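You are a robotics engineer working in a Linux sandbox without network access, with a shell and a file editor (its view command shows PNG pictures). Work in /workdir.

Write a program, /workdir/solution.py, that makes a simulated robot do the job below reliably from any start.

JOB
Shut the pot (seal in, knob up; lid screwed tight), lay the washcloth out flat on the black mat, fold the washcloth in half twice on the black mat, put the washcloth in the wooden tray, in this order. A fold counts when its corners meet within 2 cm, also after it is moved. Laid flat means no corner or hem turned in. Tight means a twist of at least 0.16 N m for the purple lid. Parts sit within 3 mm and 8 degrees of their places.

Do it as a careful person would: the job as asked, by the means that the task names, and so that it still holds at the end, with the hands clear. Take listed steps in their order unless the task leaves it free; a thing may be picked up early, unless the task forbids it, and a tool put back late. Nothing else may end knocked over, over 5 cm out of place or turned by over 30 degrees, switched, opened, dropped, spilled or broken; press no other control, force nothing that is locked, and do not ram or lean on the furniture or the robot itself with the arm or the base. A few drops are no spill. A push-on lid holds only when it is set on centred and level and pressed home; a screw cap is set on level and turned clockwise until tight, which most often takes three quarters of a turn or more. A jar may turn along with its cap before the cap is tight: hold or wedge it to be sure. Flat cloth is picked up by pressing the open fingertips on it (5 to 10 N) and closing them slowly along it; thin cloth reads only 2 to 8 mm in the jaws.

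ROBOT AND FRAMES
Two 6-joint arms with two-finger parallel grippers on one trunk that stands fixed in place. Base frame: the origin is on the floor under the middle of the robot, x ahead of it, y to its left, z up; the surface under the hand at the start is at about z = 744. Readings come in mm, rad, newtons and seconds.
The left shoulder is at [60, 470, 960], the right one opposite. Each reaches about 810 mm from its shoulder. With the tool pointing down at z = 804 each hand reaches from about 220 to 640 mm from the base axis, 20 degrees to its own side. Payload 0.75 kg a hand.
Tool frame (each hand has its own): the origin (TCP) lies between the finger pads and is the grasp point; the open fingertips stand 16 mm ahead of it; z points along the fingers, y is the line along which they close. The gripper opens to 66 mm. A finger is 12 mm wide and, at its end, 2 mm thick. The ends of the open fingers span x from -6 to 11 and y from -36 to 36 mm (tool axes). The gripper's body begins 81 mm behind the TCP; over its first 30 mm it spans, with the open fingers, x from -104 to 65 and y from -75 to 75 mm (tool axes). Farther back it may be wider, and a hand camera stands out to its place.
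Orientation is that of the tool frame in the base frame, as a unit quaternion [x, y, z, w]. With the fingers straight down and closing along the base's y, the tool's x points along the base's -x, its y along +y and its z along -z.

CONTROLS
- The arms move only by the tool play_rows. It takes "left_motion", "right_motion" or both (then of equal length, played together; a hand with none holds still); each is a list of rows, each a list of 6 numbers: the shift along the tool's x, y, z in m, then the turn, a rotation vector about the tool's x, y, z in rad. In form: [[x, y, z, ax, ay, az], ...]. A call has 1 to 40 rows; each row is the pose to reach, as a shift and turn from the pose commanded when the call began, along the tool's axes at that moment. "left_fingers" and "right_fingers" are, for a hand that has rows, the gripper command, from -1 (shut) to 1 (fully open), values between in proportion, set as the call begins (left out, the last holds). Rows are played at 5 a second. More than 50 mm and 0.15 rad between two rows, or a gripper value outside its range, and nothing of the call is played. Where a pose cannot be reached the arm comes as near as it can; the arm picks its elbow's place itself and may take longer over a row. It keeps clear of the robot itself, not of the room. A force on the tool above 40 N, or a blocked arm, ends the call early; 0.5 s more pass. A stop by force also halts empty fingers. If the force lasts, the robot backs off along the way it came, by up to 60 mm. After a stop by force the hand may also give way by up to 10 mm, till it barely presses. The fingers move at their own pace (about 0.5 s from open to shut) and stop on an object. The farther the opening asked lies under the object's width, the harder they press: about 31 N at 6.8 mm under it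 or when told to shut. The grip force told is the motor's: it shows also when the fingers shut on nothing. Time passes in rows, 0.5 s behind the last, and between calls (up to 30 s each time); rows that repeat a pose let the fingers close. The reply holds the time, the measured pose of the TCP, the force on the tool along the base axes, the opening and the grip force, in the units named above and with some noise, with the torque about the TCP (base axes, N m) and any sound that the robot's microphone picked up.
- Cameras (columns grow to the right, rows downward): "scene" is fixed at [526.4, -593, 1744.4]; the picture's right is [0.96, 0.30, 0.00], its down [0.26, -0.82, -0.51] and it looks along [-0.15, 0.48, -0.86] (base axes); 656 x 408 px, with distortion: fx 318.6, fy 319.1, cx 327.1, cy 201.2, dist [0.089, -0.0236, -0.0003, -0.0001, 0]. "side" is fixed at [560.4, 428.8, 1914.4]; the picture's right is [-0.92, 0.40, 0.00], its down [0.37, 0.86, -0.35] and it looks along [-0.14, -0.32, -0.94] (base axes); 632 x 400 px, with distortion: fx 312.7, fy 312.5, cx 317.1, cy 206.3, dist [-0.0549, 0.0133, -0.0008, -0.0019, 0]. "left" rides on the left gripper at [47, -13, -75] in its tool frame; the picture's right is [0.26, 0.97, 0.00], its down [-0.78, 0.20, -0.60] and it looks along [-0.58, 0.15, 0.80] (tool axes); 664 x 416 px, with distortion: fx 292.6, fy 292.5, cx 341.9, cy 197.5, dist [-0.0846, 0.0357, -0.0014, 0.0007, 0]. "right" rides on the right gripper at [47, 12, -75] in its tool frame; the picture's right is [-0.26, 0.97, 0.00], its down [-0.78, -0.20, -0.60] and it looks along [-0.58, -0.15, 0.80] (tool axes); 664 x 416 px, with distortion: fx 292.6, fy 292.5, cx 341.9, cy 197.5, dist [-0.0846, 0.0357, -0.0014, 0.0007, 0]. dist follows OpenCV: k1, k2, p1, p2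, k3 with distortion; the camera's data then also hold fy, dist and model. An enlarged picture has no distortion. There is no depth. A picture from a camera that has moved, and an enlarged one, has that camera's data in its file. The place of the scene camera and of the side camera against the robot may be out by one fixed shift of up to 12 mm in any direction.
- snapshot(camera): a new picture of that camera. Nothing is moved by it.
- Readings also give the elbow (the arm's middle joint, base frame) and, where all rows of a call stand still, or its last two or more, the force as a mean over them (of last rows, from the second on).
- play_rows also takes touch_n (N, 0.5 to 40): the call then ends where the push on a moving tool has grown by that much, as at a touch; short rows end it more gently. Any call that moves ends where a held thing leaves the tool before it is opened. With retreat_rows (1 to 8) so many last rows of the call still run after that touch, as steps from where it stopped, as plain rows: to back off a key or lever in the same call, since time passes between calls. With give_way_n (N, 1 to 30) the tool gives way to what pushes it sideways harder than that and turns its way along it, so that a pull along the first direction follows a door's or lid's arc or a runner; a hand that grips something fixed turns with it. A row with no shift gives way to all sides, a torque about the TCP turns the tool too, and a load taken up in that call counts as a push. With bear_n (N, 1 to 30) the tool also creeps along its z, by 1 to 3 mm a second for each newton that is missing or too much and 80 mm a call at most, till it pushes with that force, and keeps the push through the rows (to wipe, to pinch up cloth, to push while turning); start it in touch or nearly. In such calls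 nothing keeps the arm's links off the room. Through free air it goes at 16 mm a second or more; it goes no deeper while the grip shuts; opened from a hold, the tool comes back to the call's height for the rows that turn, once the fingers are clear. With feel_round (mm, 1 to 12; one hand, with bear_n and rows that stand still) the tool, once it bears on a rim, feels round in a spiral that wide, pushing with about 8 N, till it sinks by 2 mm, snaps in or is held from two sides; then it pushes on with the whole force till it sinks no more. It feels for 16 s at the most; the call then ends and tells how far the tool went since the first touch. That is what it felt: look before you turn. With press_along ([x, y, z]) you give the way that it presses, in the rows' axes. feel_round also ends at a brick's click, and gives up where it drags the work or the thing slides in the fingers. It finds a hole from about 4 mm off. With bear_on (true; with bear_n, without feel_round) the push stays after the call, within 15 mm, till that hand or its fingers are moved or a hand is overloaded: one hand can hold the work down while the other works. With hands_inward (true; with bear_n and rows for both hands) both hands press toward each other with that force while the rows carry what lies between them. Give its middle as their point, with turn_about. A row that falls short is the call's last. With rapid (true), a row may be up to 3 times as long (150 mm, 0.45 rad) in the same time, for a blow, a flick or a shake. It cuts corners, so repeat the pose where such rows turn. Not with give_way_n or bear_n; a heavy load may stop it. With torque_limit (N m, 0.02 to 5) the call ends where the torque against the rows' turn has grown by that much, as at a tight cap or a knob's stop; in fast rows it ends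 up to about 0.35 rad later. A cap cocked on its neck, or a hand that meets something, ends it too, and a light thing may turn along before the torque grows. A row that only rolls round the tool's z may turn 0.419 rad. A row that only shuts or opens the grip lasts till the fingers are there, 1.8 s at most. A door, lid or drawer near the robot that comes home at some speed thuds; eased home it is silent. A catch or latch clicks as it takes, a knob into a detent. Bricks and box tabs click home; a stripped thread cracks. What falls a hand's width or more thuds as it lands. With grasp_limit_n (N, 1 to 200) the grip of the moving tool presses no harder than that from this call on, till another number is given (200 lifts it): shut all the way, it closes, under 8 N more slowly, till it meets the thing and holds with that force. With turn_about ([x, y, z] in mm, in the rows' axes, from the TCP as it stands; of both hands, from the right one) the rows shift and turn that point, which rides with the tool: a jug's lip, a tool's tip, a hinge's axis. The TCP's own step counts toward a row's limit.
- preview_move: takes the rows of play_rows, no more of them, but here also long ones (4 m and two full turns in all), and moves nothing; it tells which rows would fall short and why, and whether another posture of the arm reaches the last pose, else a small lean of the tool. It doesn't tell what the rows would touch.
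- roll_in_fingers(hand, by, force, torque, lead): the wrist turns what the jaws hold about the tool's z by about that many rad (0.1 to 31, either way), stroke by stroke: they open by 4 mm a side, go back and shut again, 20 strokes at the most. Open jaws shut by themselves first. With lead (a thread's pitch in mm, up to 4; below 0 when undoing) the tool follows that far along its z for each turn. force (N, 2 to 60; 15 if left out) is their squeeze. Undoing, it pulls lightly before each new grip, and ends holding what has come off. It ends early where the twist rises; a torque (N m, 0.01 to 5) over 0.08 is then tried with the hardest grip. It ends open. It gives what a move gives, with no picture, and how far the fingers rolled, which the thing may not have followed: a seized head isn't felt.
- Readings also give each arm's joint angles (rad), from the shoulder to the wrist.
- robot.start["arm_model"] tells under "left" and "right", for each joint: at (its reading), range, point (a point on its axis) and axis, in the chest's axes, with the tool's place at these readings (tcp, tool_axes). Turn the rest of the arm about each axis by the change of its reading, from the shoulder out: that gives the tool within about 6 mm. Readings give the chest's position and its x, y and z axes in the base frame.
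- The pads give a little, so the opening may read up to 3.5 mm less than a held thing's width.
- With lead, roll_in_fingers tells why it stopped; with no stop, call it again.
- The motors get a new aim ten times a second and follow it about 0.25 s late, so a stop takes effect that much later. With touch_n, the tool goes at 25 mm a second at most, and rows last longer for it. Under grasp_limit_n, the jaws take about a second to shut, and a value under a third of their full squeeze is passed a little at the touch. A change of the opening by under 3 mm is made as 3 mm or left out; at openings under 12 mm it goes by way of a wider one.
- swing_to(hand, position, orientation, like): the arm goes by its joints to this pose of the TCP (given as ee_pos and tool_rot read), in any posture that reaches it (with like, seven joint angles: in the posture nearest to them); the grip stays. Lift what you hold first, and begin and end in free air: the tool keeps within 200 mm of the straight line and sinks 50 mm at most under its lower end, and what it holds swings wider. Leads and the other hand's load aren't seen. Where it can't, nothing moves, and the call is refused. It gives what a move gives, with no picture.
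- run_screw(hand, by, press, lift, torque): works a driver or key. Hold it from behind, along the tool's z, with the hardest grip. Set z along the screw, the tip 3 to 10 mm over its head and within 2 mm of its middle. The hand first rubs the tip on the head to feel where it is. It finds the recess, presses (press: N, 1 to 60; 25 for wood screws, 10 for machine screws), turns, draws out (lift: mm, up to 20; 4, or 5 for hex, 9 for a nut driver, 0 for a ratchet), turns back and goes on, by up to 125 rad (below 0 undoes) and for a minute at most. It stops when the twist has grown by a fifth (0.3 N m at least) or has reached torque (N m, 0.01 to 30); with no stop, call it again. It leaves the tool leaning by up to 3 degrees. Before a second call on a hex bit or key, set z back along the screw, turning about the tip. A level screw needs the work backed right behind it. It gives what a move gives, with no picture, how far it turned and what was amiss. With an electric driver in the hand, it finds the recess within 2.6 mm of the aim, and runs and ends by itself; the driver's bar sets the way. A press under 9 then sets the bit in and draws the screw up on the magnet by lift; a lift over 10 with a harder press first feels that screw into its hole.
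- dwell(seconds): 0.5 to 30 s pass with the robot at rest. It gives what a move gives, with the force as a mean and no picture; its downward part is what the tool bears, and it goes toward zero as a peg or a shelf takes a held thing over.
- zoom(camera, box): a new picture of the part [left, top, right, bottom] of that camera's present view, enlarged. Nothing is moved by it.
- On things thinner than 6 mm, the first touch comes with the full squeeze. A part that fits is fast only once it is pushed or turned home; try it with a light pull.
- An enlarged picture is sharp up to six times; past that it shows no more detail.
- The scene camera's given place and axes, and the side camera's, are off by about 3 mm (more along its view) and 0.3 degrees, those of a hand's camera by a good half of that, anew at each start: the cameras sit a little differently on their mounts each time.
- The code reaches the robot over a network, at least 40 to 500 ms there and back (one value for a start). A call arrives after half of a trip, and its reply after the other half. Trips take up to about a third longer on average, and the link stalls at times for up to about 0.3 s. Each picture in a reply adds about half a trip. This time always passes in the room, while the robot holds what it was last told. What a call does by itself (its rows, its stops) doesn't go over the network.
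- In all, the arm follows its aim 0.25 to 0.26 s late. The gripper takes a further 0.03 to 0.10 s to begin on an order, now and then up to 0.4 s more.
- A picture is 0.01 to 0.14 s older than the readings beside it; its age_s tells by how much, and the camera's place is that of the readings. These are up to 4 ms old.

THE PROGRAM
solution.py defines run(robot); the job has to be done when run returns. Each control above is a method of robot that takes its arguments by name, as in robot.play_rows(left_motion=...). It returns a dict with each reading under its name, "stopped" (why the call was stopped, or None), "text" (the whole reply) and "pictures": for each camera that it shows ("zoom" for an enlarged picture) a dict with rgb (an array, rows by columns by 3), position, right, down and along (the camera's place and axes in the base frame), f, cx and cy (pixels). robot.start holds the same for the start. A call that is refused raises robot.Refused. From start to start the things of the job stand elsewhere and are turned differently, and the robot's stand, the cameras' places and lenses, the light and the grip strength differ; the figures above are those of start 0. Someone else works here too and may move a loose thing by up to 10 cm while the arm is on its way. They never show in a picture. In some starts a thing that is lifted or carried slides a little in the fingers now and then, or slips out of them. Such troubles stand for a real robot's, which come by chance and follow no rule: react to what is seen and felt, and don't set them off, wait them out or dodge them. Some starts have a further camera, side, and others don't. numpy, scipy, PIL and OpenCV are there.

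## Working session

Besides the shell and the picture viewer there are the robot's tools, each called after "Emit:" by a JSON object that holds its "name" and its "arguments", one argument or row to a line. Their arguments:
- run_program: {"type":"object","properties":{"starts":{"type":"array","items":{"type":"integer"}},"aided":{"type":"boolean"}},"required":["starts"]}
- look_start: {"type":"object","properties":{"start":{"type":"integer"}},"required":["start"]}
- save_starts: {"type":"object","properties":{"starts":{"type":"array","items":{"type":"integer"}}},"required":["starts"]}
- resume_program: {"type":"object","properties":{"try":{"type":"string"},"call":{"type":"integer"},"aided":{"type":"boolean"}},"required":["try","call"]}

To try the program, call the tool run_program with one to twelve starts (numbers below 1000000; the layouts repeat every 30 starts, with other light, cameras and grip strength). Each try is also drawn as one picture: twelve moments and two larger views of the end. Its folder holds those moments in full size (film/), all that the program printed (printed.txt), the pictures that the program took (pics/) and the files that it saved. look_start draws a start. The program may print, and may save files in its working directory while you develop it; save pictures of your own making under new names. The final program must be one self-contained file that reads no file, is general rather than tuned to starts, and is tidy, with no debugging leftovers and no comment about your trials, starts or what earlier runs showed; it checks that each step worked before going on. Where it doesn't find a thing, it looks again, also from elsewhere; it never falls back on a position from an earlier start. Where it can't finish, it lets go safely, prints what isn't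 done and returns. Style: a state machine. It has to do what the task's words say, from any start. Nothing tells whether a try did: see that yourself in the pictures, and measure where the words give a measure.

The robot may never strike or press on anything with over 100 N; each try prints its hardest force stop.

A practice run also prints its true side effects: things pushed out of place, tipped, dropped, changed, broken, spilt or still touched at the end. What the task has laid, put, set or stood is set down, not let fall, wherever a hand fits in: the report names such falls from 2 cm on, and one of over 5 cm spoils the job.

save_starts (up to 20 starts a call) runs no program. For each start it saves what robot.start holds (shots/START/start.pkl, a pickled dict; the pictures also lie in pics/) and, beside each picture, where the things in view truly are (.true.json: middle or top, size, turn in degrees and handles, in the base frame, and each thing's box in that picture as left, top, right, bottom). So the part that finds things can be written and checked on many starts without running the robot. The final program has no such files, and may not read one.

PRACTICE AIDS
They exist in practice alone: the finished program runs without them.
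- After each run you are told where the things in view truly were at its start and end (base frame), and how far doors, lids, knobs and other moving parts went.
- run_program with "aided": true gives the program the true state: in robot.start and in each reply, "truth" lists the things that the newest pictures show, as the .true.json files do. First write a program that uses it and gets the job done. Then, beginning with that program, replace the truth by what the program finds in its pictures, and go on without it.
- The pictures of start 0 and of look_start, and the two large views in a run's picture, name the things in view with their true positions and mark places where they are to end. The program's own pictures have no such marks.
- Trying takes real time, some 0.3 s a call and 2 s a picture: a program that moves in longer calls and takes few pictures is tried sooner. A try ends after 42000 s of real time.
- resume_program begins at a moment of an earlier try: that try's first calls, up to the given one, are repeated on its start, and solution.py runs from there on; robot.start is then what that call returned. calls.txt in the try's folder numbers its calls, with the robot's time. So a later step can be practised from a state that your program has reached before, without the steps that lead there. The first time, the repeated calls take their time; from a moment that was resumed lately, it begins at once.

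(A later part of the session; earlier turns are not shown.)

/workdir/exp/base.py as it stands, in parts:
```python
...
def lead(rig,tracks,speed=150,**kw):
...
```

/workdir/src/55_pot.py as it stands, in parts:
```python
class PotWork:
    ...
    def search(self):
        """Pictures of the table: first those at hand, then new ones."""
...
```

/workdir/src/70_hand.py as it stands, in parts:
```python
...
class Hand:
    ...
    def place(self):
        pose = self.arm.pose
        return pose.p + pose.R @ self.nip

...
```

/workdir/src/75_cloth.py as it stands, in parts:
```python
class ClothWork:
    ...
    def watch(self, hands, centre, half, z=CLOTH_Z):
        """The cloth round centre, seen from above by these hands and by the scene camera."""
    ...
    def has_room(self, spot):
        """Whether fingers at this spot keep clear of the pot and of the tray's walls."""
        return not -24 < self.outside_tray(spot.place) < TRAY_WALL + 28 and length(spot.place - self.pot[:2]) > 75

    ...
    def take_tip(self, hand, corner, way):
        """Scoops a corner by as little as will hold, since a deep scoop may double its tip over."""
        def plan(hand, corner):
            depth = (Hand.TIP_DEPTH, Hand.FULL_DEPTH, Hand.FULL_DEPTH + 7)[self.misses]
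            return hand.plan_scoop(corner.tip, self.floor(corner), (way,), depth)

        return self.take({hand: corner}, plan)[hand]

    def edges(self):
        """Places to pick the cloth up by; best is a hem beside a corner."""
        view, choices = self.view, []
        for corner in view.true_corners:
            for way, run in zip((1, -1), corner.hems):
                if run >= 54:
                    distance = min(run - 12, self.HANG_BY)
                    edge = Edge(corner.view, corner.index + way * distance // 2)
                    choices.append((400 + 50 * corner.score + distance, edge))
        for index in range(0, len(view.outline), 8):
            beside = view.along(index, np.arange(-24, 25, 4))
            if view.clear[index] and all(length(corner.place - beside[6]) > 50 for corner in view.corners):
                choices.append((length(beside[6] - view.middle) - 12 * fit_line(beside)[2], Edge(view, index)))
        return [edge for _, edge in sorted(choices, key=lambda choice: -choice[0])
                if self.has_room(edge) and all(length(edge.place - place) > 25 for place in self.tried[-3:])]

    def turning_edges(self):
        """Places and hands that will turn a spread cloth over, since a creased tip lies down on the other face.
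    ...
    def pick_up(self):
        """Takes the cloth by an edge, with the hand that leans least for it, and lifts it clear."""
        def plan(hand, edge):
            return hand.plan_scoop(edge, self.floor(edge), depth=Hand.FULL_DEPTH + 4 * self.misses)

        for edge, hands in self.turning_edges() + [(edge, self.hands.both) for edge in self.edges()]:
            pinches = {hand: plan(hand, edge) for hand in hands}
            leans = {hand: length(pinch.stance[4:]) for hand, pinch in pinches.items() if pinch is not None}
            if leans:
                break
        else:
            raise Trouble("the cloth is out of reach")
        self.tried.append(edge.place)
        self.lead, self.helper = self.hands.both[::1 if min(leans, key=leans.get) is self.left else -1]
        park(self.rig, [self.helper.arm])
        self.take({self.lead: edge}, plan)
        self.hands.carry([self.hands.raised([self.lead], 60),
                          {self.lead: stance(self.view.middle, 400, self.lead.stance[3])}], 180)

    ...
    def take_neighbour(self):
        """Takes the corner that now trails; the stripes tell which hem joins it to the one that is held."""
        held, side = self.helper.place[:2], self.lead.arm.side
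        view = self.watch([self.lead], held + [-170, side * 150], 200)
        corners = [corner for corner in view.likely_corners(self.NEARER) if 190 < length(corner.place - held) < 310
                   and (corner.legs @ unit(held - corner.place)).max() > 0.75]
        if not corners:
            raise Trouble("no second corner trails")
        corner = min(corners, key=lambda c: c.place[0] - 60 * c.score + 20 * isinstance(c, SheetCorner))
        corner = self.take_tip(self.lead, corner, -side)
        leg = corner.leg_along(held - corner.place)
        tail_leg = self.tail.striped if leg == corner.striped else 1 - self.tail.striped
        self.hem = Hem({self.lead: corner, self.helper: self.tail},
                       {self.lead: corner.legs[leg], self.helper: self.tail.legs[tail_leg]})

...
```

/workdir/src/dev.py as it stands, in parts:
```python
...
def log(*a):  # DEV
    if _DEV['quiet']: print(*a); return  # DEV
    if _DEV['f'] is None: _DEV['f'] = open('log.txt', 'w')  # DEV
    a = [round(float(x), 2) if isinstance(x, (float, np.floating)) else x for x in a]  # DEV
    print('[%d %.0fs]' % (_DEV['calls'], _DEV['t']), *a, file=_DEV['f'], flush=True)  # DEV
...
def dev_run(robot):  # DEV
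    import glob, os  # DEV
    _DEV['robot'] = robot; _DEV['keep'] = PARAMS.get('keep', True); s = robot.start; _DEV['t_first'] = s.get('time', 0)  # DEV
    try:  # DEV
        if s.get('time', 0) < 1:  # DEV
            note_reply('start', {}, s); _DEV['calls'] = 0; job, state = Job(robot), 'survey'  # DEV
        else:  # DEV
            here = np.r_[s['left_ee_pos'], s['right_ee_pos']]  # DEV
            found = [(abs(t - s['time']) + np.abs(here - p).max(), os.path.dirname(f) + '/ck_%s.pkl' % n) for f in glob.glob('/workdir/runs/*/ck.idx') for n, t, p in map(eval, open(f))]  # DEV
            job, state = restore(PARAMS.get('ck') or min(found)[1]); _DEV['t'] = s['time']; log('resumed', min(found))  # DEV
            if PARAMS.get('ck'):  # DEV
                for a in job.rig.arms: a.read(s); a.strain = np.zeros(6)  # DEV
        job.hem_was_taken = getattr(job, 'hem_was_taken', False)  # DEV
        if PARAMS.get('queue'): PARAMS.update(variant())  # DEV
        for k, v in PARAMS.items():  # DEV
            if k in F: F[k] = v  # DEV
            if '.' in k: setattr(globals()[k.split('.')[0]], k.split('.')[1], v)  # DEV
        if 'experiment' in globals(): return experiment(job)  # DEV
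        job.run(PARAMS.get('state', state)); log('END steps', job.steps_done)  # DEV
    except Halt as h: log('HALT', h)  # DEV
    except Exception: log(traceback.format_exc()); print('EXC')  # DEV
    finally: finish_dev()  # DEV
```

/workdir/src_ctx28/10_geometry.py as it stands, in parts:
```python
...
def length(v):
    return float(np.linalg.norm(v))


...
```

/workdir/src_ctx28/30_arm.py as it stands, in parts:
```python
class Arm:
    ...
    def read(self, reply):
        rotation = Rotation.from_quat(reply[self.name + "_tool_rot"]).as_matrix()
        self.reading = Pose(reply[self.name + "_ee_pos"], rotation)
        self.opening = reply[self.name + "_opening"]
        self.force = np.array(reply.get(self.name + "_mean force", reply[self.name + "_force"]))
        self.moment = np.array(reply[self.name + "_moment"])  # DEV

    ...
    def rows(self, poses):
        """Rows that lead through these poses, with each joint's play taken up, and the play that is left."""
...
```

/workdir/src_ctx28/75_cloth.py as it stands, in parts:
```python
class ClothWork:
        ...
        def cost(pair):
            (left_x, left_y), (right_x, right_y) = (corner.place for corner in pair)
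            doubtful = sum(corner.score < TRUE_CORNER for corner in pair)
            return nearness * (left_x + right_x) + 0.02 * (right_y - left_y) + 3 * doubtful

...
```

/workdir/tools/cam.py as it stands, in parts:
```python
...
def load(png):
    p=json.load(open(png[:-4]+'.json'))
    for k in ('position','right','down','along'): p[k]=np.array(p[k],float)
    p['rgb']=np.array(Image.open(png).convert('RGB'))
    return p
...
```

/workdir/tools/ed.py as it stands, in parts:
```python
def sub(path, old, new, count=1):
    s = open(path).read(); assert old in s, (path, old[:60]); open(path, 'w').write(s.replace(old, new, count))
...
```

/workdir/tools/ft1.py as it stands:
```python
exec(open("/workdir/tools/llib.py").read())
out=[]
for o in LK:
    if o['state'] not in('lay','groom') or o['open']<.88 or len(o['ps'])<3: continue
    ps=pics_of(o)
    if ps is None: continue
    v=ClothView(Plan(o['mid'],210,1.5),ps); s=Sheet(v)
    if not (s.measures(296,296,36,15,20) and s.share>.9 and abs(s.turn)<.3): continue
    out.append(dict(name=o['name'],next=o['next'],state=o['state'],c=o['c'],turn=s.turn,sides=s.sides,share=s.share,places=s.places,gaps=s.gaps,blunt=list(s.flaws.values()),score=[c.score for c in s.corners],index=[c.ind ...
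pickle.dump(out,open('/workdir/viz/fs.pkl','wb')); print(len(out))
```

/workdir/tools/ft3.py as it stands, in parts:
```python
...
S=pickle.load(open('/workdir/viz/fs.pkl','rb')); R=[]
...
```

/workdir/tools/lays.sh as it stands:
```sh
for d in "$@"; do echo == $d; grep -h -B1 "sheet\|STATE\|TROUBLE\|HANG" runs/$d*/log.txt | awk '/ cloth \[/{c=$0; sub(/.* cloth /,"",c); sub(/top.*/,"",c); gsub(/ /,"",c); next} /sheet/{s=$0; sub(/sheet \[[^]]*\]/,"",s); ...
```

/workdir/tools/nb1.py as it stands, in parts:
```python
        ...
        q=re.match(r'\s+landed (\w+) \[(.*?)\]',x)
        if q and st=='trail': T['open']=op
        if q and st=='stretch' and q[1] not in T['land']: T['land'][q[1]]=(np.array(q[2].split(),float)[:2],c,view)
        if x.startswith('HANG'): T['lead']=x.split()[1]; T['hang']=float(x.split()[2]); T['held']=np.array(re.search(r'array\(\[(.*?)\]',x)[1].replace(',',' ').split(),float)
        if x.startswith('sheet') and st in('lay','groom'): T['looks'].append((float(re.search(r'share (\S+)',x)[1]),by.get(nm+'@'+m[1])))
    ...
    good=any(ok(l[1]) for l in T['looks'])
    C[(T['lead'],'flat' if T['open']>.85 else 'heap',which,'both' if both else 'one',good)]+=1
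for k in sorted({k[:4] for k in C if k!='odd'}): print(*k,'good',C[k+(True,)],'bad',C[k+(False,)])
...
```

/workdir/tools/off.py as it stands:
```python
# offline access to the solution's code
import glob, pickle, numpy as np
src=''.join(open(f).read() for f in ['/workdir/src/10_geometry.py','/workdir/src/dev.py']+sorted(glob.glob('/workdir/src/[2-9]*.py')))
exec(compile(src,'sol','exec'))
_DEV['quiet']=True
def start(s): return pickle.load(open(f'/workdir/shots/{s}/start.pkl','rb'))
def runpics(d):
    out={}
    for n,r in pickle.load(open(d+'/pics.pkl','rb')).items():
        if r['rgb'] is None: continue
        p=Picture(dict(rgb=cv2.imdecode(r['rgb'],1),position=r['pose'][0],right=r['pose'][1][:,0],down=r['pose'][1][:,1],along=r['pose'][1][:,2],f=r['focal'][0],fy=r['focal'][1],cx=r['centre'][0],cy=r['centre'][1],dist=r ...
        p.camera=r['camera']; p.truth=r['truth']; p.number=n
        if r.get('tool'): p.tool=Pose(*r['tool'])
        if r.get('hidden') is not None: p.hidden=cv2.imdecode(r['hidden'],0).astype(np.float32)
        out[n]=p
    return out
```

```bash
cd /workdir && python3 - <<'E'
s=open('tools/nb1.py').read()
s=s.replace("if q and st=='trail': T['open']=op","""if q and st=='trail':
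            T['open']=op; p=np.array(q[2].split(),float)[:2]; yaw=np.radians(float(re.search(r'yaw (\\S+)',x)[1])); h=np.array([np.cos(yaw),np.sin(yaw)])
            o=c[:,:2]-p; al=o@h; ac=o@[-h[1],h[0]]; k=np.argmin(np.abs(np.abs(al)-65)+2*np.abs(ac)); T['A']='?' if abs(ac[k])>25 or not 35<abs(al[k])<95 else 'cam' if al[k]>0 else 'back'""")
s=s.replace("C[(T['lead'],'flat' if T['open']>.85 else 'heap',which,'both' if both else 'one',good)]+=1","C[(T['A'],T['lead'],'flat' if T['open']>.85 else 'heap',which,good)]+=1")
open('tools/nb3.py','w').write(s)
E
python3 tools/nb3.py 192 220 221 224 234 243 246 247 249
```

```text
? left heap B good 5 bad 6
? left heap D good 17 bad 8
? right heap B good 3 bad 1
? right heap D good 2 bad 1
back left flat B good 0 bad 1
back left flat D good 4 bad 1
back left heap B good 2 bad 2
back left heap D good 19 bad 10
back right flat D good 1 bad 0
back right heap B good 2 bad 1
back right heap D good 12 bad 8
cam left flat B good 0 bad 4
cam left flat D good 3 bad 2
cam left heap B good 3 bad 5
cam left heap D good 21 bad 5
cam right flat D good 1 bad 1
cam right heap B good 0 bad 1
cam right heap D good 6 bad 2
2
```

```bash
cd /workdir && PYTHONPATH=tools python3 - <<'E'
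from ed import *
sub(C, '''        corner = min(corners, key=lambda c: c.place[0] - 60 * c.score + 20 * isinstance(c, SheetCorner))
        corner = self.take_tip(self.lead, corner, -side)''', '''        corner = self.take_tip(self.lead, min(corners, key=cost), -side)''')
sub(C, '''        held, side = self.helper.place[:2], self.lead.arm.side
        view = self.watch([self.lead]''', '''        def cost(corner):
            behind, aside = corner.place - held
            return behind - corner.score * (165 - 0.4 * abs(aside)) + 20 * isinstance(corner, SheetCorner)

        held, side = self.helper.place[:2], self.lead.arm.side
        view = self.watch([self.lead]''')
sub(C, '''        return [edge for _, edge in sorted(choices, key=lambda choice: -choice[0])
                if self.has_room(edge) and all(length(edge.place - place) > 25 for place in self.tried[-3:])]''', '''        return [(edge, self.hands.both) for _, edge in sorted(choices, key=lambda choice: -choice[0])]''')
sub(C, '''"""Places to pick the cloth up by; best is a hem beside a corner."""''', '''"""Places to pick the cloth up by, and the hands that may do it; best is a hem beside a corner."""''')
sub(C, '''self.turning_edges() + [(edge, self.hands.both) for edge in self.edges()]:''', '''self.turning_edges() + self.edges():''')
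sub(C, '''            if leans:
                break''', '''            if leans and self.has_room(edge) and all(length(edge.place - place) > 30 for place in self.tried[-2:]):
                break''')
sub('/workdir/src/dev.py', "        job.hem_was_taken = getattr(job, 'hem_was_taken', False)  # DEV", "        job.hem_was_taken = getattr(job, 'hem_was_taken', False); job.entered.setdefault('take_hem', 0)  # DEV")
E
./mk 'peek=1,checkpoints=1,keep=0,halt_at=("fold_once",),halt_time=280,queue=1'; echo "['250', dict(state='trail'), dict(state='take_hem',halt_time=40)]" > queue.txt
```

```text
(no output)
```

Emit:
{"name": "resume_program", "arguments": {
  "try": "246_start235",
  "call": 233,
  "aided": true
}}

```text
start 235: the program ran to its end; ended at 714 s after 97 calls; force stops 0; side effects: none; picture: runs/250_start235/film.png
truly, at the start (base frame, mm): body butter pot middle [305.0, 290.0, 766.0], turned 112.0 degrees; white seal middle [452.0, 281.0, 746.0], turned -134.0 degrees; purple lid middle [493.0, 537.0, 750.0], turned 129.0 degrees; washcloth middle [597.0, 357.0, 758.0], its own corners [[633.0, 369.0, 745.0], [647.0, 262.0, 755.0], [536.0, 333.0, 742.0], [540.0, 493.0, 742.0]], 34% lying open; black mat top [540.0, 0.0, 744.0], turned -90.0 degrees; cloth tray top [560.0, -387.0, 746.0], turned -90.0 degrees
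truly, at the end (base frame, mm): body butter pot middle [332.0, 293.0, 766.0], turned 105.0 degrees; purple lid middle [332.0, 293.0, 793.0], turned -25.0 degrees; washcloth middle [496.0, 6.0, 746.0], its own corners [[347.0, 151.0, 750.0], [361.0, -139.0, 756.0], [643.0, -138.0, 752.0], [626.0, 148.0, 754.0]], 97% lying open; black mat top [540.0, 0.0, 744.0], turned -90.0 degrees; cloth tray top [560.0, -387.0, 746.0], turned -90.0 degrees
```

Emit:
{"name": "resume_program", "arguments": {
  "try": "246_start235",
  "call": 233,
  "aided": true
}}

```text
start 235: the program ran to its end; ended at 560 s after 36 calls; force stops 0; side effects: none; picture: runs/251_start235/film.png
truly, at the start (base frame, mm): body butter pot middle [305.0, 290.0, 766.0], turned 112.0 degrees; white seal middle [452.0, 281.0, 746.0], turned -134.0 degrees; purple lid middle [493.0, 537.0, 750.0], turned 129.0 degrees; washcloth middle [597.0, 357.0, 758.0], its own corners [[633.0, 369.0, 745.0], [647.0, 262.0, 755.0], [536.0, 333.0, 742.0], [540.0, 493.0, 742.0]], 34% lying open; black mat top [540.0, 0.0, 744.0], turned -90.0 degrees; cloth tray top [560.0, -387.0, 746.0], turned -90.0 degrees
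truly, at the end (base frame, mm): body butter pot middle [332.0, 293.0, 766.0], turned 105.0 degrees; purple lid middle [332.0, 293.0, 793.0], turned -25.0 degrees; washcloth middle [506.0, -12.0, 745.0], its own corners [[649.0, -162.0, 745.0], [362.0, -145.0, 745.0], [362.0, 140.0, 745.0], [656.0, 131.0, 745.0]], 100% lying open; black mat top [540.0, 0.0, 744.0], turned -90.0 degrees; cloth tray top [560.0, -387.0, 746.0], turned -90.0 degrees
```

```bash
cd /workdir; sh tools/lays.sh 250 251
```

```text
== 250
[233 480s] STATE trail 3
[245 507s] HANG left 344.0 ('true', 352, 'held at', array([ 73., 192.,
[292 615s]  sides [296.6 296.3 298.6 284.9] share 0.983 flaws [14.  6. 18. -1.]  [[352,148,4],[354,-141,13],[645,-141,3],[641,139,11]]open0.99
[292 615s] STATE groom 1
[313 671s]  sides [279.7 294.4 292.4 289.4] share 0.949 flaws [ 8.  5. 15.  5.]  [[352,148,5],[354,-142,12],[638,-143,8],[620,146,10]]open0.96
[313 671s] STATE groom 2
[330 712s]  sides [291.8 295.  288.2 283.8] share 0.960 flaws [12.  7. 13.  3.]  [[342,149,6],[356,-141,12],[638,-140,8],[621,146,10]]open0.97
[330 712s] STATE fold_once 1
== 251
[233 480s] STATE take_hem 1
[252 517s]  sides [293.7 287.8 288.4 292.4] share 0.970 flaws [ 1.  3. 17.  5.]  [[644,-164,1],[364,-147,1],[358,135,1],[651,129,1]]open0.99
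[252 517s] STATE groom 1
[269 558s]  sides [293.2 293.6 295.5 291.4] share 0.984 flaws [ 1.  1. 23.  5.]  [[644,-164,1],[357,-147,1],[357,138,1],[651,129,1]]open1.0
```

```bash
cd /workdir && python3 tools/looks.py 192 220 221 224 234 243 246 247 249 250 251 | tail -1 && python3 tools/ft1.py | tail -1; python3 tools/ft3.py >/dev/null; cat > tools/fg2.py <<'E'
import pickle,numpy as np,re
R=pickle.load(open('viz/ft.pkl','rb')); S={s['name']:s for s in pickle.load(open('/workdir/viz/fs.pkl','rb'))}; D={}
for r in R: D.setdefault(r['name'],[]).append(r)
names=list(D); c5=lambda r:r['f']['gB']+r['f']['w8']/2; rows=[]
for a,b in zip(names,names[1:]):
    run,n0,n1=a.split('@')[0],int(a.split('@')[1]),int(b.split('@')[1])
    if run==b.split('@')[0] and D[a][0]['next']=='groom' and D[b][0]['state']=='groom' and n1-n0<60:
        st=[(np.array(m[2].split(),float),np.array(m[3].split(),float)) for m in re.finditer(r'\[(\d+) \d+s\] +stroked \w+ \[(.*?)\] by \[(.*?)\]',open('runs/%s/log.txt'%run.replace('_','_start')).read()) if n0<int(m[1])<n1]
        for k in range(4):
            r,q=D[a][k],D[b][k]; un=any(p[2]==3 and np.linalg.norm(p[:2]-r['ideal'])<50 for p,_ in st)
            if un: rows.append((r['f']['w8']/2,r['f']['gB'],r['t'][2],r['inside'],c5(r),c5(q),q['t'][2],q['inside'],S[a]['sides'].min(),S[b]['sides'].min(),a,k))
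for r in sorted(rows): print('w %4.1f g %4.1f z %2.0f ins %3.0f c5 %2.0f -> %2.0f z %2.0f ins %3.0f | side %3.0f %3.0f'%r[:10],*r[10:])
E
python3 tools/fg2.py
```

```text
1006 Counter({'find_cloth': 293, 'lay': 237, 'groom': 141, 'fold_once': 132, 'fold_twice': 98, 'look_into_tray': 83, 'stow': 12, 'pat': 10})
312
w  3.6 g  9.4 z 10 ins  -2 c5 13 -> 20 z 12 ins  -6 | side 276 269 246_242@343 3
w  4.8 g  7.3 z 12 ins  -1 c5 12 -> 18 z 10 ins  -3 | side 278 277 246_242@822 1
w  5.9 g  6.9 z 11 ins  -3 c5 13 ->  8 z 10 ins  -3 | side 285 279 250_235@292 0
w  6.2 g  7.5 z 11 ins   1 c5 14 ->  6 z  9 ins  -4 | side 280 280 221_151@877 2
w  6.2 g  7.2 z 11 ins  -2 c5 13 -> 10 z 10 ins  -1 | side 280 283 246_242@582 3
w  6.8 g  3.0 z  1 ins  -3 c5 10 ->  1 z  1 ins  -6 | side 297 294 221_143@635 0
w  6.8 g 11.3 z 10 ins  -3 c5 18 -> 10 z 12 ins  -2 | side 277 277 246_242@851 1
w  6.8 g  9.4 z 13 ins  -2 c5 16 -> 10 z 10 ins  -3 | side 288 289 246_236@214 2
w  7.0 g  7.6 z 23 ins  -5 c5 15 -> -2 z  7 ins  -3 | side 289 276 246_242@322 1
w  7.0 g  4.5 z  1 ins  -4 c5 11 ->  8 z  1 ins  -5 | side 293 278 234_172@620 0
w  7.3 g 12.7 z  1 ins  -5 c5 20 ->  9 z  1 ins  -5 | side 281 275 224_159@655 3
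w  7.5 g  8.3 z 12 ins   2 c5 16 -> 13 z 12 ins   1 | side 279 283 250_235@313 2
w  7.7 g  9.2 z 14 ins  -3 c5 17 -> 13 z 12 ins  -3 | side 283 283 220_129@85 2
w  7.8 g  8.9 z  1 ins   2 c5 17 -> 17 z  1 ins   6 | side 266 273 192_99@432 1
w  7.8 g  7.4 z  8 ins  -0 c5 15 ->  9 z  9 ins  -8 | side 282 281 224_159@719 2
w  8.3 g 13.9 z 17 ins  -3 c5 22 -> 13 z 11 ins  -2 | side 283 280 246_242@569 3
w  8.4 g  9.9 z 13 ins   2 c5 18 -> 16 z 12 ins   2 | side 285 279 250_235@292 2
w  8.4 g  7.0 z  9 ins   1 c5 15 -> 13 z 10 ins  -1 | side 293 287 246_242@382 3
w  8.5 g  9.4 z  1 ins   1 c5 18 -> 19 z  1 ins   4 | side 291 291 246_235@245 2
w  8.5 g 14.9 z 17 ins  -6 c5 23 ->  8 z  9 ins  -2 | side 272 276 246_242@525 3
w  8.8 g  7.5 z  1 ins   4 c5 16 -> 20 z  1 ins   1 | side 291 289 246_235@276 2
w  8.9 g  9.2 z  1 ins   1 c5 18 -> 18 z  1 ins   1 | side 291 290 243_233@285 2
w  9.1 g  6.9 z  1 ins   4 c5 16 -> 18 z  1 ins   1 | side 286 287 243_233@228 2
w  9.1 g  7.4 z  1 ins   7 c5 17 -> 23 z  1 ins   5 | side 289 292 251_235@252 2
w  9.1 g 11.3 z  1 ins   7 c5 20 -> 21 z  1 ins   8 | side 289 290 247_235@291 2
w  9.2 g 10.6 z  1 ins   0 c5 20 -> 18 z  1 ins   1 | side 290 291 246_235@232 2
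w  9.4 g 10.4 z  1 ins   6 c5 20 -> 20 z  1 ins   8 | side 293 291 247_235@388 2
w  9.6 g 10.5 z  1 ins   1 c5 20 -> 21 z  1 ins   2 | side 289 290 246_235@289 2
w  9.6 g 10.9 z  1 ins   2 c5 21 -> 21 z  1 ins   2 | side 290 291 246_235@337 2
w  9.7 g 10.3 z  1 ins   4 c5 20 -> 18 z  1 ins   1 | side 292 291 243_233@272 2
w  9.7 g 14.9 z 18 ins  -2 c5 25 -> 19 z 16 ins  -1 | side 277 277 246_242@851 3
w  9.8 g 12.7 z 19 ins  -8 c5 23 ->  7 z 10 ins -13 | side 276 278 192_99@496 2
w  9.8 g  8.4 z 10 ins   4 c5 18 -> 13 z 10 ins  -2 | side 289 276 246_242@322 3
w  9.8 g  8.2 z  1 ins   1 c5 18 -> 17 z  1 ins   4 | side 287 285 243_233@241 2
w 10.0 g 11.0 z  1 ins   8 c5 21 -> 20 z  1 ins   9 | side 290 290 247_235@304 2
w 10.0 g 11.1 z  1 ins   7 c5 21 -> 20 z  1 ins   6 | side 286 293 247_235@375 2
w 10.3 g  8.2 z  1 ins   5 c5 18 -> 16 z  1 ins  -0 | side 283 283 243_233@376 1
w 10.3 g  9.7 z  9 ins   2 c5 20 ->  8 z  9 ins  -2 | side 290 291 234_173@586 1
w 10.4 g  9.8 z  9 ins   3 c5 20 ->  6 z 10 ins   0 | side 289 286 246_235@413 0
w 10.4 g 10.6 z 16 ins  -1 c5 21 -> 24 z 18 ins  -1 | side 279 279 246_242@911 3
w 10.6 g 14.4 z 19 ins  -1 c5 25 -> 25 z 18 ins  -2 | side 278 277 246_242@822 3
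w 10.6 g 11.5 z 15 ins  -2 c5 22 -> 21 z 15 ins  -2 | side 283 281 246_242@1109 3
w 10.7 g 15.0 z 19 ins  -2 c5 26 -> 21 z 16 ins  -1 | side 281 279 246_242@898 3
w 10.7 g  9.6 z 15 ins   2 c5 20 -> 12 z 11 ins  -0 | side 292 289 192_98@388 2
w 10.8 g  9.1 z 13 ins  12 c5 20 ->  8 z 14 ins   8 | side 284 280 234_191@383 0
w 10.8 g 10.7 z  1 ins   1 c5 21 -> 21 z  1 ins   2 | side 291 290 246_235@324 2
w 10.8 g 11.3 z 15 ins  -2 c5 22 -> 18 z 15 ins  -1 | side 285 282 246_242@1153 3
w 10.8 g  9.4 z  1 ins   3 c5 20 -> -0 z  1 ins  -1 | side 291 289 220_137@311 2
w 11.4 g 11.0 z 16 ins   1 c5 22 -> 22 z 15 ins  -2 | side 284 285 246_242@1140 3
w 11.6 g 11.7 z 16 ins   1 c5 23 -> 22 z 15 ins  -2 | side 282 283 246_242@1096 3
w 11.7 g 11.7 z  1 ins   9 c5 23 -> 19 z  1 ins   9 | side 288 287 243_226@331 0
w 12.9 g 19.1 z 21 ins  -6 c5 32 -> 22 z 12 ins  -8 | side 280 285 220_128@136 2
w 13.0 g 12.4 z 17 ins  -1 c5 25 -> 22 z 17 ins  -1 | side 279 279 246_242@1057 3
w 18.5 g 18.3 z 11 ins   7 c5 37 -> 33 z 19 ins   1 | side 283 287 221_147@399 3
w 21.0 g 22.2 z  1 ins  19 c5 43 -> 45 z  3 ins  17 | side 293 278 234_172@620 2
w 21.1 g 23.2 z 22 ins   5 c5 44 -> 25 z 17 ins  -1 | side 269 279 246_242@1032 3
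w 21.7 g 22.9 z  3 ins  17 c5 45 -> 18 z  1 ins  10 | side 278 277 234_172@641 2
w 22.4 g 24.5 z 21 ins   4 c5 47 -> 29 z 20 ins   1 | side 274 276 246_242@758 3
```

```bash
cd /workdir && grep -h "T  pot\|T  lid\|stroke \|STATE turn\|stopped:" runs/246_start236/log.txt | cut -c1-150 | tail -14; cat tools/potsum.sh; sh tools/potsum.sh 246 | cut -c1-220
```

```text
[80 126s]   T  lid [358.0, 289.0, 798.0] yaw -27.0 tilt 0 [787.0, 808.0]
[91 153s] stroke 274.63 [-2.  -1.7 32.8] [  3. -16.   4.] 808.58 [-3.2 -1.7 61.8]
[94 157s] STATE turn_lid 2
[94 157s]   T  pot [356.0, 288.0, 766.0] yaw 96.0 tilt 0 [740.0, 792.0]
[94 157s]   T  lid [356.0, 288.0, 795.0] yaw 57.0 tilt 0 [784.0, 805.0]
[104 188s]    stopped: stopped in row 36 (left hand): the force on the tool passed its limit at 43 N (the readings are from after the stop); the comma
[104 188s] stroke 227.98 [-0.7  1.2  4.2] [11.  6. -2.] 805.51 [ -7.5 -10.2  63.1]
[107 192s] STATE turn_lid 3
[107 192s]   T  pot [349.0, 283.0, 766.0] yaw 52.0 tilt 0 [740.0, 792.0]
[107 192s]   T  lid [349.0, 283.0, 793.0] yaw -166.0 tilt 0 [782.0, 803.0]
[119 223s]    stopped: stopped in row 19 (left hand): the torque grew by the amount asked; the commanded pose is now the measured one
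[119 223s] stroke 119.13 [-0.2 -0.4  1.4] [-5.  3.  5.] 803.41 [-0.4 -0.3 65.7]
[124 230s]   T  pot [348.0, 282.0, 766.0] yaw -68.0 tilt 0 [740.0, 792.0]
[124 230s]   T  lid [348.0, 282.0, 793.0] yaw 75.0 tilt 0 [782.0, 803.0]
for d in runs/$1_*; do echo "$(basename $d) $(awk '/STATE insert_seal 1/{f=1} /STATE press_seal/{f=0} f&&/press /' $d/log.txt | sed 's/.*press//' | sed -n '1p;$p' | tr '\n' '|') $(grep -m1 -A2 'STATE press_seal 1' $d/log.txt | grep 'T seal' | sed 's/.*tilt/tilt/') rise $(grep 'knob rise' $d/log.txt | sed 's/.*rise//' | tr '\n' ' ') lid $(grep 'lid rise' $d/log.txt | sed 's/.*rise//' | tr '\n' ' ') strokes $(grep '\] stroke' $d/log.txt | awk '{print $4}' | tr '\n' ' ') $(grep -c TROUBLE $d/log.txt)"; done
246_start234  touch [ 0.8 -1.1  5.3] [-0.5  0.9  0.1]| 33.54 [ 6.1 -2.5 21.3] [-5.8  2.6 -6.4]| tilt 0 [786.0, 798.0] rise  -3.57 rim 1.25  lid  0.11  strokes 274.5 171.48  1
246_start235  touch [0.7 0.4 4. ] [ 0.2  0.2 -0.6]| 29.44 [ 3.3 -1.5 21.5] [-1.8  1.6 -4.9]| tilt 0 [786.0, 799.0] rise  -3.41 rim 1.41  lid  0.19  strokes 274.55 172.92  0
246_start236  touch [ 0.9 -0.5  2.9] [-1.2  1.4 -1.3]| 16.17 [-0.3  0.5 20.8] [-0.9  1.4 -0.8]| tilt 1 [790.0, 804.0] rise  -3.61 rim -0.12  lid  0.38  strokes 274.63 227.98 119.13  0
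246_start237  touch [-0.2 -0.1  3.2] [-0.7 -0.  -0.2]| 25.82 [ 5.2 -1.8 19.2] [-1.3  0.8 -4.2]| tilt 4 [786.0, 802.0] rise  -3.79 rim 0.12  lid  0.77  strokes 273.96 177.51  0
246_start238  touch [0.5 0.  2.5] [-1.4  0.7 -0.7]| 27.53 [ 2.   0.3 20.5] [-3.1  1.4 -6. ]| tilt 0 [786.0, 799.0] rise  -3.88 rim 1.71  lid  -0.06  strokes 274.98 179.41  0
246_start239  touch [0.6 0.1 5.2] [-0.8  0.5 -1. ]| 26.89 [ 4.4 -2.8 20. ] [-2.1  1.8 -5. ]| tilt 0 [786.0, 798.0] rise  -3.45 rim 1.2  lid  -0.91  strokes 274.56 177.85  0
246_start240  touch [ 0.3 -0.6  3.2] [-1.4  0.4 -0.9]| 26.05 [ 4.8 -1.5 14.9] [-2.   1.1 -5.2]| tilt 1 [786.0, 800.0] rise  -3.9 rim 1.02  lid  0.3  strokes 274.13 178.58  0
246_start241  touch [ 0.7 -0.   5.1] [-0.8  0.2 -0.4]| 16.2 [ 0.2  1.  20.7] [-0.5  0.3 -1.4]| tilt 1 [790.0, 804.0] rise  -3.78 rim 1.45  lid  0.23  strokes 274.14 178.19  0
246_start242  touch [ 0.6 -0.1  2.5] [-0.7 -0.5 -1.2]| 28.4 [ 4.7  3.2 18.4] [-2.7 -0.7 -5.2]| tilt 0 [786.0, 799.0] rise  -3.89 rim 0.07  lid  -0.61  strokes 150.24 151.0 148.6 16.34  4
246_start243  touch [0.2 0.3 3.8] [-1.3  0.  -0.5]| 21.38 [ 3.5 -0.5 20.9] [-0.9 -0.  -0.7]| tilt 2 [789.0, 804.0] rise  -3.34 rim 1.17  lid  0.36  strokes 274.39 181.63  0
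246_start244  touch [-0.4  0.1  1.4] [-0.9  0.  -0.7]| 23.24 [ 3.9 -2.  20. ] [-2.3  1.2 -6. ]| tilt 0 [786.0, 798.0] rise  -3.66 rim -1.42  lid  -0.15  strokes 274.6 177.42  0
246_start245  touch [ 0.9 -0.   2.1] [-0.3  0.8 -1. ]| 27.78 [ 5.2 -1.4 21.5] [-2.4  0.9 -6.2]| tilt 0 [786.0, 799.0] rise  -3.95 rim 0.0  lid  -0.19  strokes 274.32 183.19  1
```

```bash
cd /workdir && cat > tools/lid1.py <<'E'
import glob,re,sys
for d in sorted(sum((glob.glob('runs/%s_*'%a) for a in sys.argv[1:]),[])):
    t=open(d+'/log.txt').read()
    if 'STATE turn_lid 1' not in t: continue
    t=t[t.index('STATE turn_lid 1'):]
    P=[float(x) for x in re.findall(r'T  pot .*? yaw (\S+)',t)]; L=[float(x) for x in re.findall(r'T  lid .*? yaw (\S+)',t)]
    w=lambda a:(a+180)%360-180
    S=re.findall(r'\] stroke (\S+) \[(.*?)\] \[(.*?)\]',t)
    print(d[5:],'rel %4.0f'%(360+(-(L[-1]-P[-1])+(L[0]-P[0]))%360),'pot',[int(w(b-a)) for a,b in zip(P,P[1:])],[(int(float(a)),f.split()[2],m.split()[2]) for a,f,m in S])
E
python3 tools/lid1.py 221 224 243 246
```

```text
221_start140 rel  438 pot [-2, -6] [(274, '32.3', '4.'), (170, '2.5', '1.')]
221_start141 rel  439 pot [-3, -16] [(274, '28.2', '0.'), (181, '4.4', '-4.')]
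221_start142 rel  441 pot [-13, -11] [(273, '36.5', '19.'), (187, '1.', '0.')]
221_start143 rel  440 pot [-2, -20] [(274, '31.4', '9.'), (187, '1.9', '-5.')]
221_start144 rel  440 pot [-4, -13] [(273, '29.6', '6.'), (181, '4.7', '-9.')]
221_start145 rel  440 pot [-5, -12] [(274, '32.', '7.'), (181, '3.', '-7.')]
221_start146 rel  444 pot [-10, -34] [(274, '26.5', '2.'), (211, '1.2', '-5.')]
221_start147 rel  438 pot [-2, -5] [(274, '34.7', '7.'), (170, '4.3', '-8.')]
221_start148 rel  443 pot [0, -8] [(274, '35.9', '1.'), (176, '4.7', '-2.')]
221_start149 rel  441 pot [-2, -4] [(274, '32.5', '8.'), (171, '2.', '-8.')]
221_start151 rel  440 pot [-1, -14] [(274, '29.6', '3.'), (181, '2.', '-2.')]
221_start152 rel  442 pot [-3, -4, -18] [(157, '27.8', '4.'), (157, '28.7', '-1.'), (153, '3.5', '1.')]
224_start153 rel  442 pot [-5, -12] [(274, '29.2', '3.'), (183, '2.4', '0.')]
224_start154 rel  439 pot [-5, -5] [(274, '29.9', '5.'), (174, '5.3', '-5.')]
224_start155 rel  443 pot [-1, -9] [(274, '29.6', '5.'), (178, '3.3', '-6.')]
224_start156 rel  438 pot [-3, -6] [(274, '29.6', '14.'), (173, '2.9', '-4.')]
224_start157 rel  444 pot [-3, -35] [(274, '26.2', '10.'), (205, '2.3', '-1.')]
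224_start158 rel  439 pot [-1, -37] [(274, '36.', '5.'), (200, '2.8', '-12.')]
224_start159 rel  440 pot [-1, -19] [(274, '32.', '7.'), (185, '5.4', '-4.')]
224_start160 rel  444 pot [-2, -44] [(274, '31.9', '-1.'), (212, '3.1', '3.')]
224_start162 rel  442 pot [-3, -8] [(274, '31.9', '6.'), (176, '-0.5', '2.')]
224_start163 rel  442 pot [-1, -11] [(274, '28.', '6.'), (178, '2.', '-10.')]
224_start164 rel  439 pot [-1, -16] [(274, '30.4', '10.'), (180, '2.3', '-6.')]
243_start222 rel  438 pot [-3, -10] [(273, '33.', '7.'), (179, '2.1', '0.')]
243_start223 rel  439 pot [-4, -16] [(274, '25.3', '3.'), (184, '6.4', '-11.')]
243_start224 rel  441 pot [-6, -11] [(274, '31.2', '2.'), (182, '2.4', '-9.')]
243_start225 rel  442 pot [-7, -17] [(273, '33.9', '11.'), (191, '4.6', '-9.')]
243_start226 rel  444 pot [-1, -58] [(274, '27.', '7.'), (229, '4.8', '-1.')]
243_start227 rel  435 pot [-4, -15] [(274, '30.2', '13.'), (179, '-0.9', '-7.')]
243_start228 rel  442 pot [-4, -13] [(274, '30.1', '5.'), (182, '4.6', '-3.')]
243_start229 rel  450 pot [-1, -30] [(274, '28.', '2.'), (205, '0.7', '-1.')]
243_start230 rel  438 pot [-1, -2] [(274, '34.4', '9.'), (168, '2.7', '-4.')]
243_start231 rel  443 pot [-1, -7] [(274, '28.2', '8.'), (175, '2.9', '-4.')]
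243_start232 rel  442 pot [-4, -17] [(274, '36.7', '8.'), (186, '1.3', '-1.')]
243_start233 rel  437 pot [-5, -18] [(274, '33.3', '1.'), (184, '2.4', '-4.')]
246_start234 rel  439 pot [-4, -4] [(274, '29.9', '4.'), (171, '3.3', '-6.')]
246_start235 rel  441 pot [-1, -6] [(274, '35.6', '9.'), (172, '2.5', '1.')]
246_start236 rel  450 pot [-4, -44, -120] [(274, '32.8', '4.'), (227, '4.2', '-2.'), (119, '1.4', '5.')]
246_start237 rel  437 pot [-8, -7] [(273, '35.4', '10.'), (177, '4.1', '-11.')]
246_start238 rel  443 pot [0, -11] [(274, '30.7', '-3.'), (179, '2.9', '-6.')]
246_start239 rel  442 pot [-3, -8] [(274, '34.7', '5.'), (177, '1.3', '-3.')]
246_start240 rel  438 pot [0, -14] [(274, '30.3', '9.'), (178, '4.1', '0.')]
246_start241 rel  438 pot [-7, -9] [(274, '33.3', '-3.'), (178, '2.3', '-4.')]
246_start242 rel  444 pot [-1, -1, -5, -12] [(150, '30.5', '-3.'), (151, '30.', '-1.'), (148, '33.2', '20.'), (16, '5.2', '-8.')]
246_start243 rel  438 pot [-2, -17] [(274, '26.8', '4.'), (181, '1.2', '-2.')]
246_start244 rel  437 pot [-3, -13] [(274, '28.9', '2.'), (177, '4.6', '-7.')]
246_start245 rel  439 pot [-3, -16] [(274, '35.4', '-3.'), (183, '2.3', '1.')]
```

```bash
cd /workdir; cp -r src src_ctx28b; ./build && python3 tools/lint.py; wc -l solution.py; awk 'length>120' solution.py; sed -n 1,125p solution.py; grep -n "#" solution.py | cut -c1-150
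```

```text
2326 solution.py
unused globals []
unused in Hand ['SCOOP_MARGIN']
attr never read: set()
default never overridden outline per_side
default never overridden shut rows
default never overridden __init__ draw
default never overridden __init__ press
default never overridden run state
undefined set() long []
2326 solution.py
"""Shut the pot, spread the washcloth on the mat, fold it twice and lay it in the tray.

Lengths are in mm and angles in rad. Places are in the base frame as the scene camera
shows it; each arm is calibrated into that frame by looking at the mat.
"""
from copy import copy
from itertools import chain

import cv2
import numpy as np
from scipy.spatial.transform import Rotation

LEFT, RIGHT = "left", "right"
UP = np.array([0.0, 0.0, 1.0])

MAT_Z = 744.0
TABLE_Z = 740.0
MAT_HALF = np.array([210.0, 215.0])

FINGER_TIP = 16.0
FULL_OPENING = 66.0


class Trouble(Exception):
    """A step did not work."""


# What ends a step: trouble, or a picture with too little in it to reckon with.
SETBACKS = (Trouble, ValueError, IndexError, cv2.error)


def unit(v):
    v = np.asarray(v, float)
    return v / (np.linalg.norm(v, axis=-1, keepdims=True) + 1e-12)


def length(v):
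    return float(np.linalg.norm(v))


def turn(rotation_vector):
    return cv2.Rodrigues(np.asarray(rotation_vector, float))[0]


def rotation_vector(matrix):
    return Rotation.from_matrix(matrix).as_rotvec()


def heading(angle):
    return np.array([np.cos(angle), np.sin(angle)])


def bearing(v):
    return float(np.arctan2(v[1], v[0]))


def across(v):
    return np.stack([-v[..., 1], v[..., 0]], axis=-1)


def wrap(angle, period=2 * np.pi):
    return (angle + period / 2) % period - period / 2


def at_height(xy, z):
    xy = np.asarray(xy, float)[..., :2]
    return np.concatenate([xy, np.broadcast_to(z, xy.shape[:-1])[..., None]], axis=-1)


def tool_axes(yaw, tilt=0.0, towards=None):
    """Fingers down, the camera looking along yaw; the tips then swung out by tilt."""
    towards = yaw if towards is None else towards
    swing = turn(tilt * np.array([np.sin(towards), -np.cos(towards), 0.0]))
    return swing @ turn(yaw * UP) @ np.diag([-1.0, 1.0, -1.0])


def tilt_of(axes):
    return float(np.arccos(np.clip(-axes[2, 2], -1, 1)))


def lowest_nip(tilt):
    """Where the fingertips meet the table, in the tool frame: at their lower corner if the hand leans."""
    return np.array([2.5 + 7 * np.clip(tilt / 0.25, -1.0, 1.0), 0.0, FINGER_TIP])


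class Pose:
    def __init__(self, p, R):
        self.p = np.array(p, float)
        self.R = np.array(R, float)

    def __matmul__(self, other):
        return Pose(self.p + self.R @ other.p, self.R @ other.R)

    def inverse(self):
        return Pose(-self.R.T @ self.p, self.R.T)

    def shifted(self, shift):
        return Pose(self.p + shift, self.R)

    def twisted(self, twist):
        """Turned about its own origin by twist[:3] and shifted by twist[3:], in base axes."""
        return Pose(self.p + twist[3:], turn(twist[:3]) @ self.R)

    def twist_to(self, other):
        return np.r_[rotation_vector(other.R @ self.R.T), other.p - self.p]

    @property
    def tip(self):
        return self.p + FINGER_TIP * self.R[:, 2]

    @staticmethod
    def with_tip(tip, R):
        return Pose(np.asarray(tip, float) - FINGER_TIP * R[:, 2], R)


class Picture:
    """A camera picture. Its colours are (blue, green, light) log ratios to the table's."""

    def __init__(self, data, table_colour=None):
        self.rgb = np.asarray(data["rgb"])
        self.pose = Pose(data["position"], np.column_stack([data[k] for k in ("right", "down", "along")]))
        self.focal = np.array([data["f"], data.get("fy", data["f"])], float)
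        self.centre = np.array([data["cx"], data["cy"]], float)
        self.distortion = np.array(data.get("dist", np.zeros(5)), float)
        self.size = np.array(self.rgb.shape[1::-1])
28:# What ends a step: trouble, or a picture with too little in it to reckon with.
319:    # Joint offsets, sag, shoulder shift, link lengths, and the camera mount's turn and shift.
321:    # How far the wrist may be from the shoulder and the elbow behind it, and how far a low hand must be ahead of it.
687:# Places from the mat's middle (y to the arm's own side), height, yaw and tilt in degrees.
805:    # Where to look, from the mat's middle.
808:    # From the TCP to where the camera sees the pot past a held part.
813:    # The pot is to stand this far from the walls, and at most this much nearer to the robot than the mat's middle.
1046:# The score from which on a bend of the outline is a corner of the hem.
1048:# The flaw from which on a corner's tip stands up, and from which on it is turned in.
1295:        # The near corners count a little less: the folds will lie on them.
1378:    # The inner fingertip lands this far inside the hem: any deeper, and the hem is pinched double and stays creased.
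1381:    # Between fingertips any closer together, the cloth is too stiff to buckle.
1649:    # Held by its hem this far from a corner, the cloth hangs with the opposite corner lowest.
1651:    # The hands aim this far beyond the lower half's corner, since the corner that they hold falls short of them.
1653:    # How far apart the corners of a fold may lie, and those of its lower half before the upper one is laid on them.
1655:    # The folded cloth is taken this far from the middle of its second fold, where the first one ties its layers.
2147:    # For each state: how often it may be entered, and the state to go on with after trouble in it.
```

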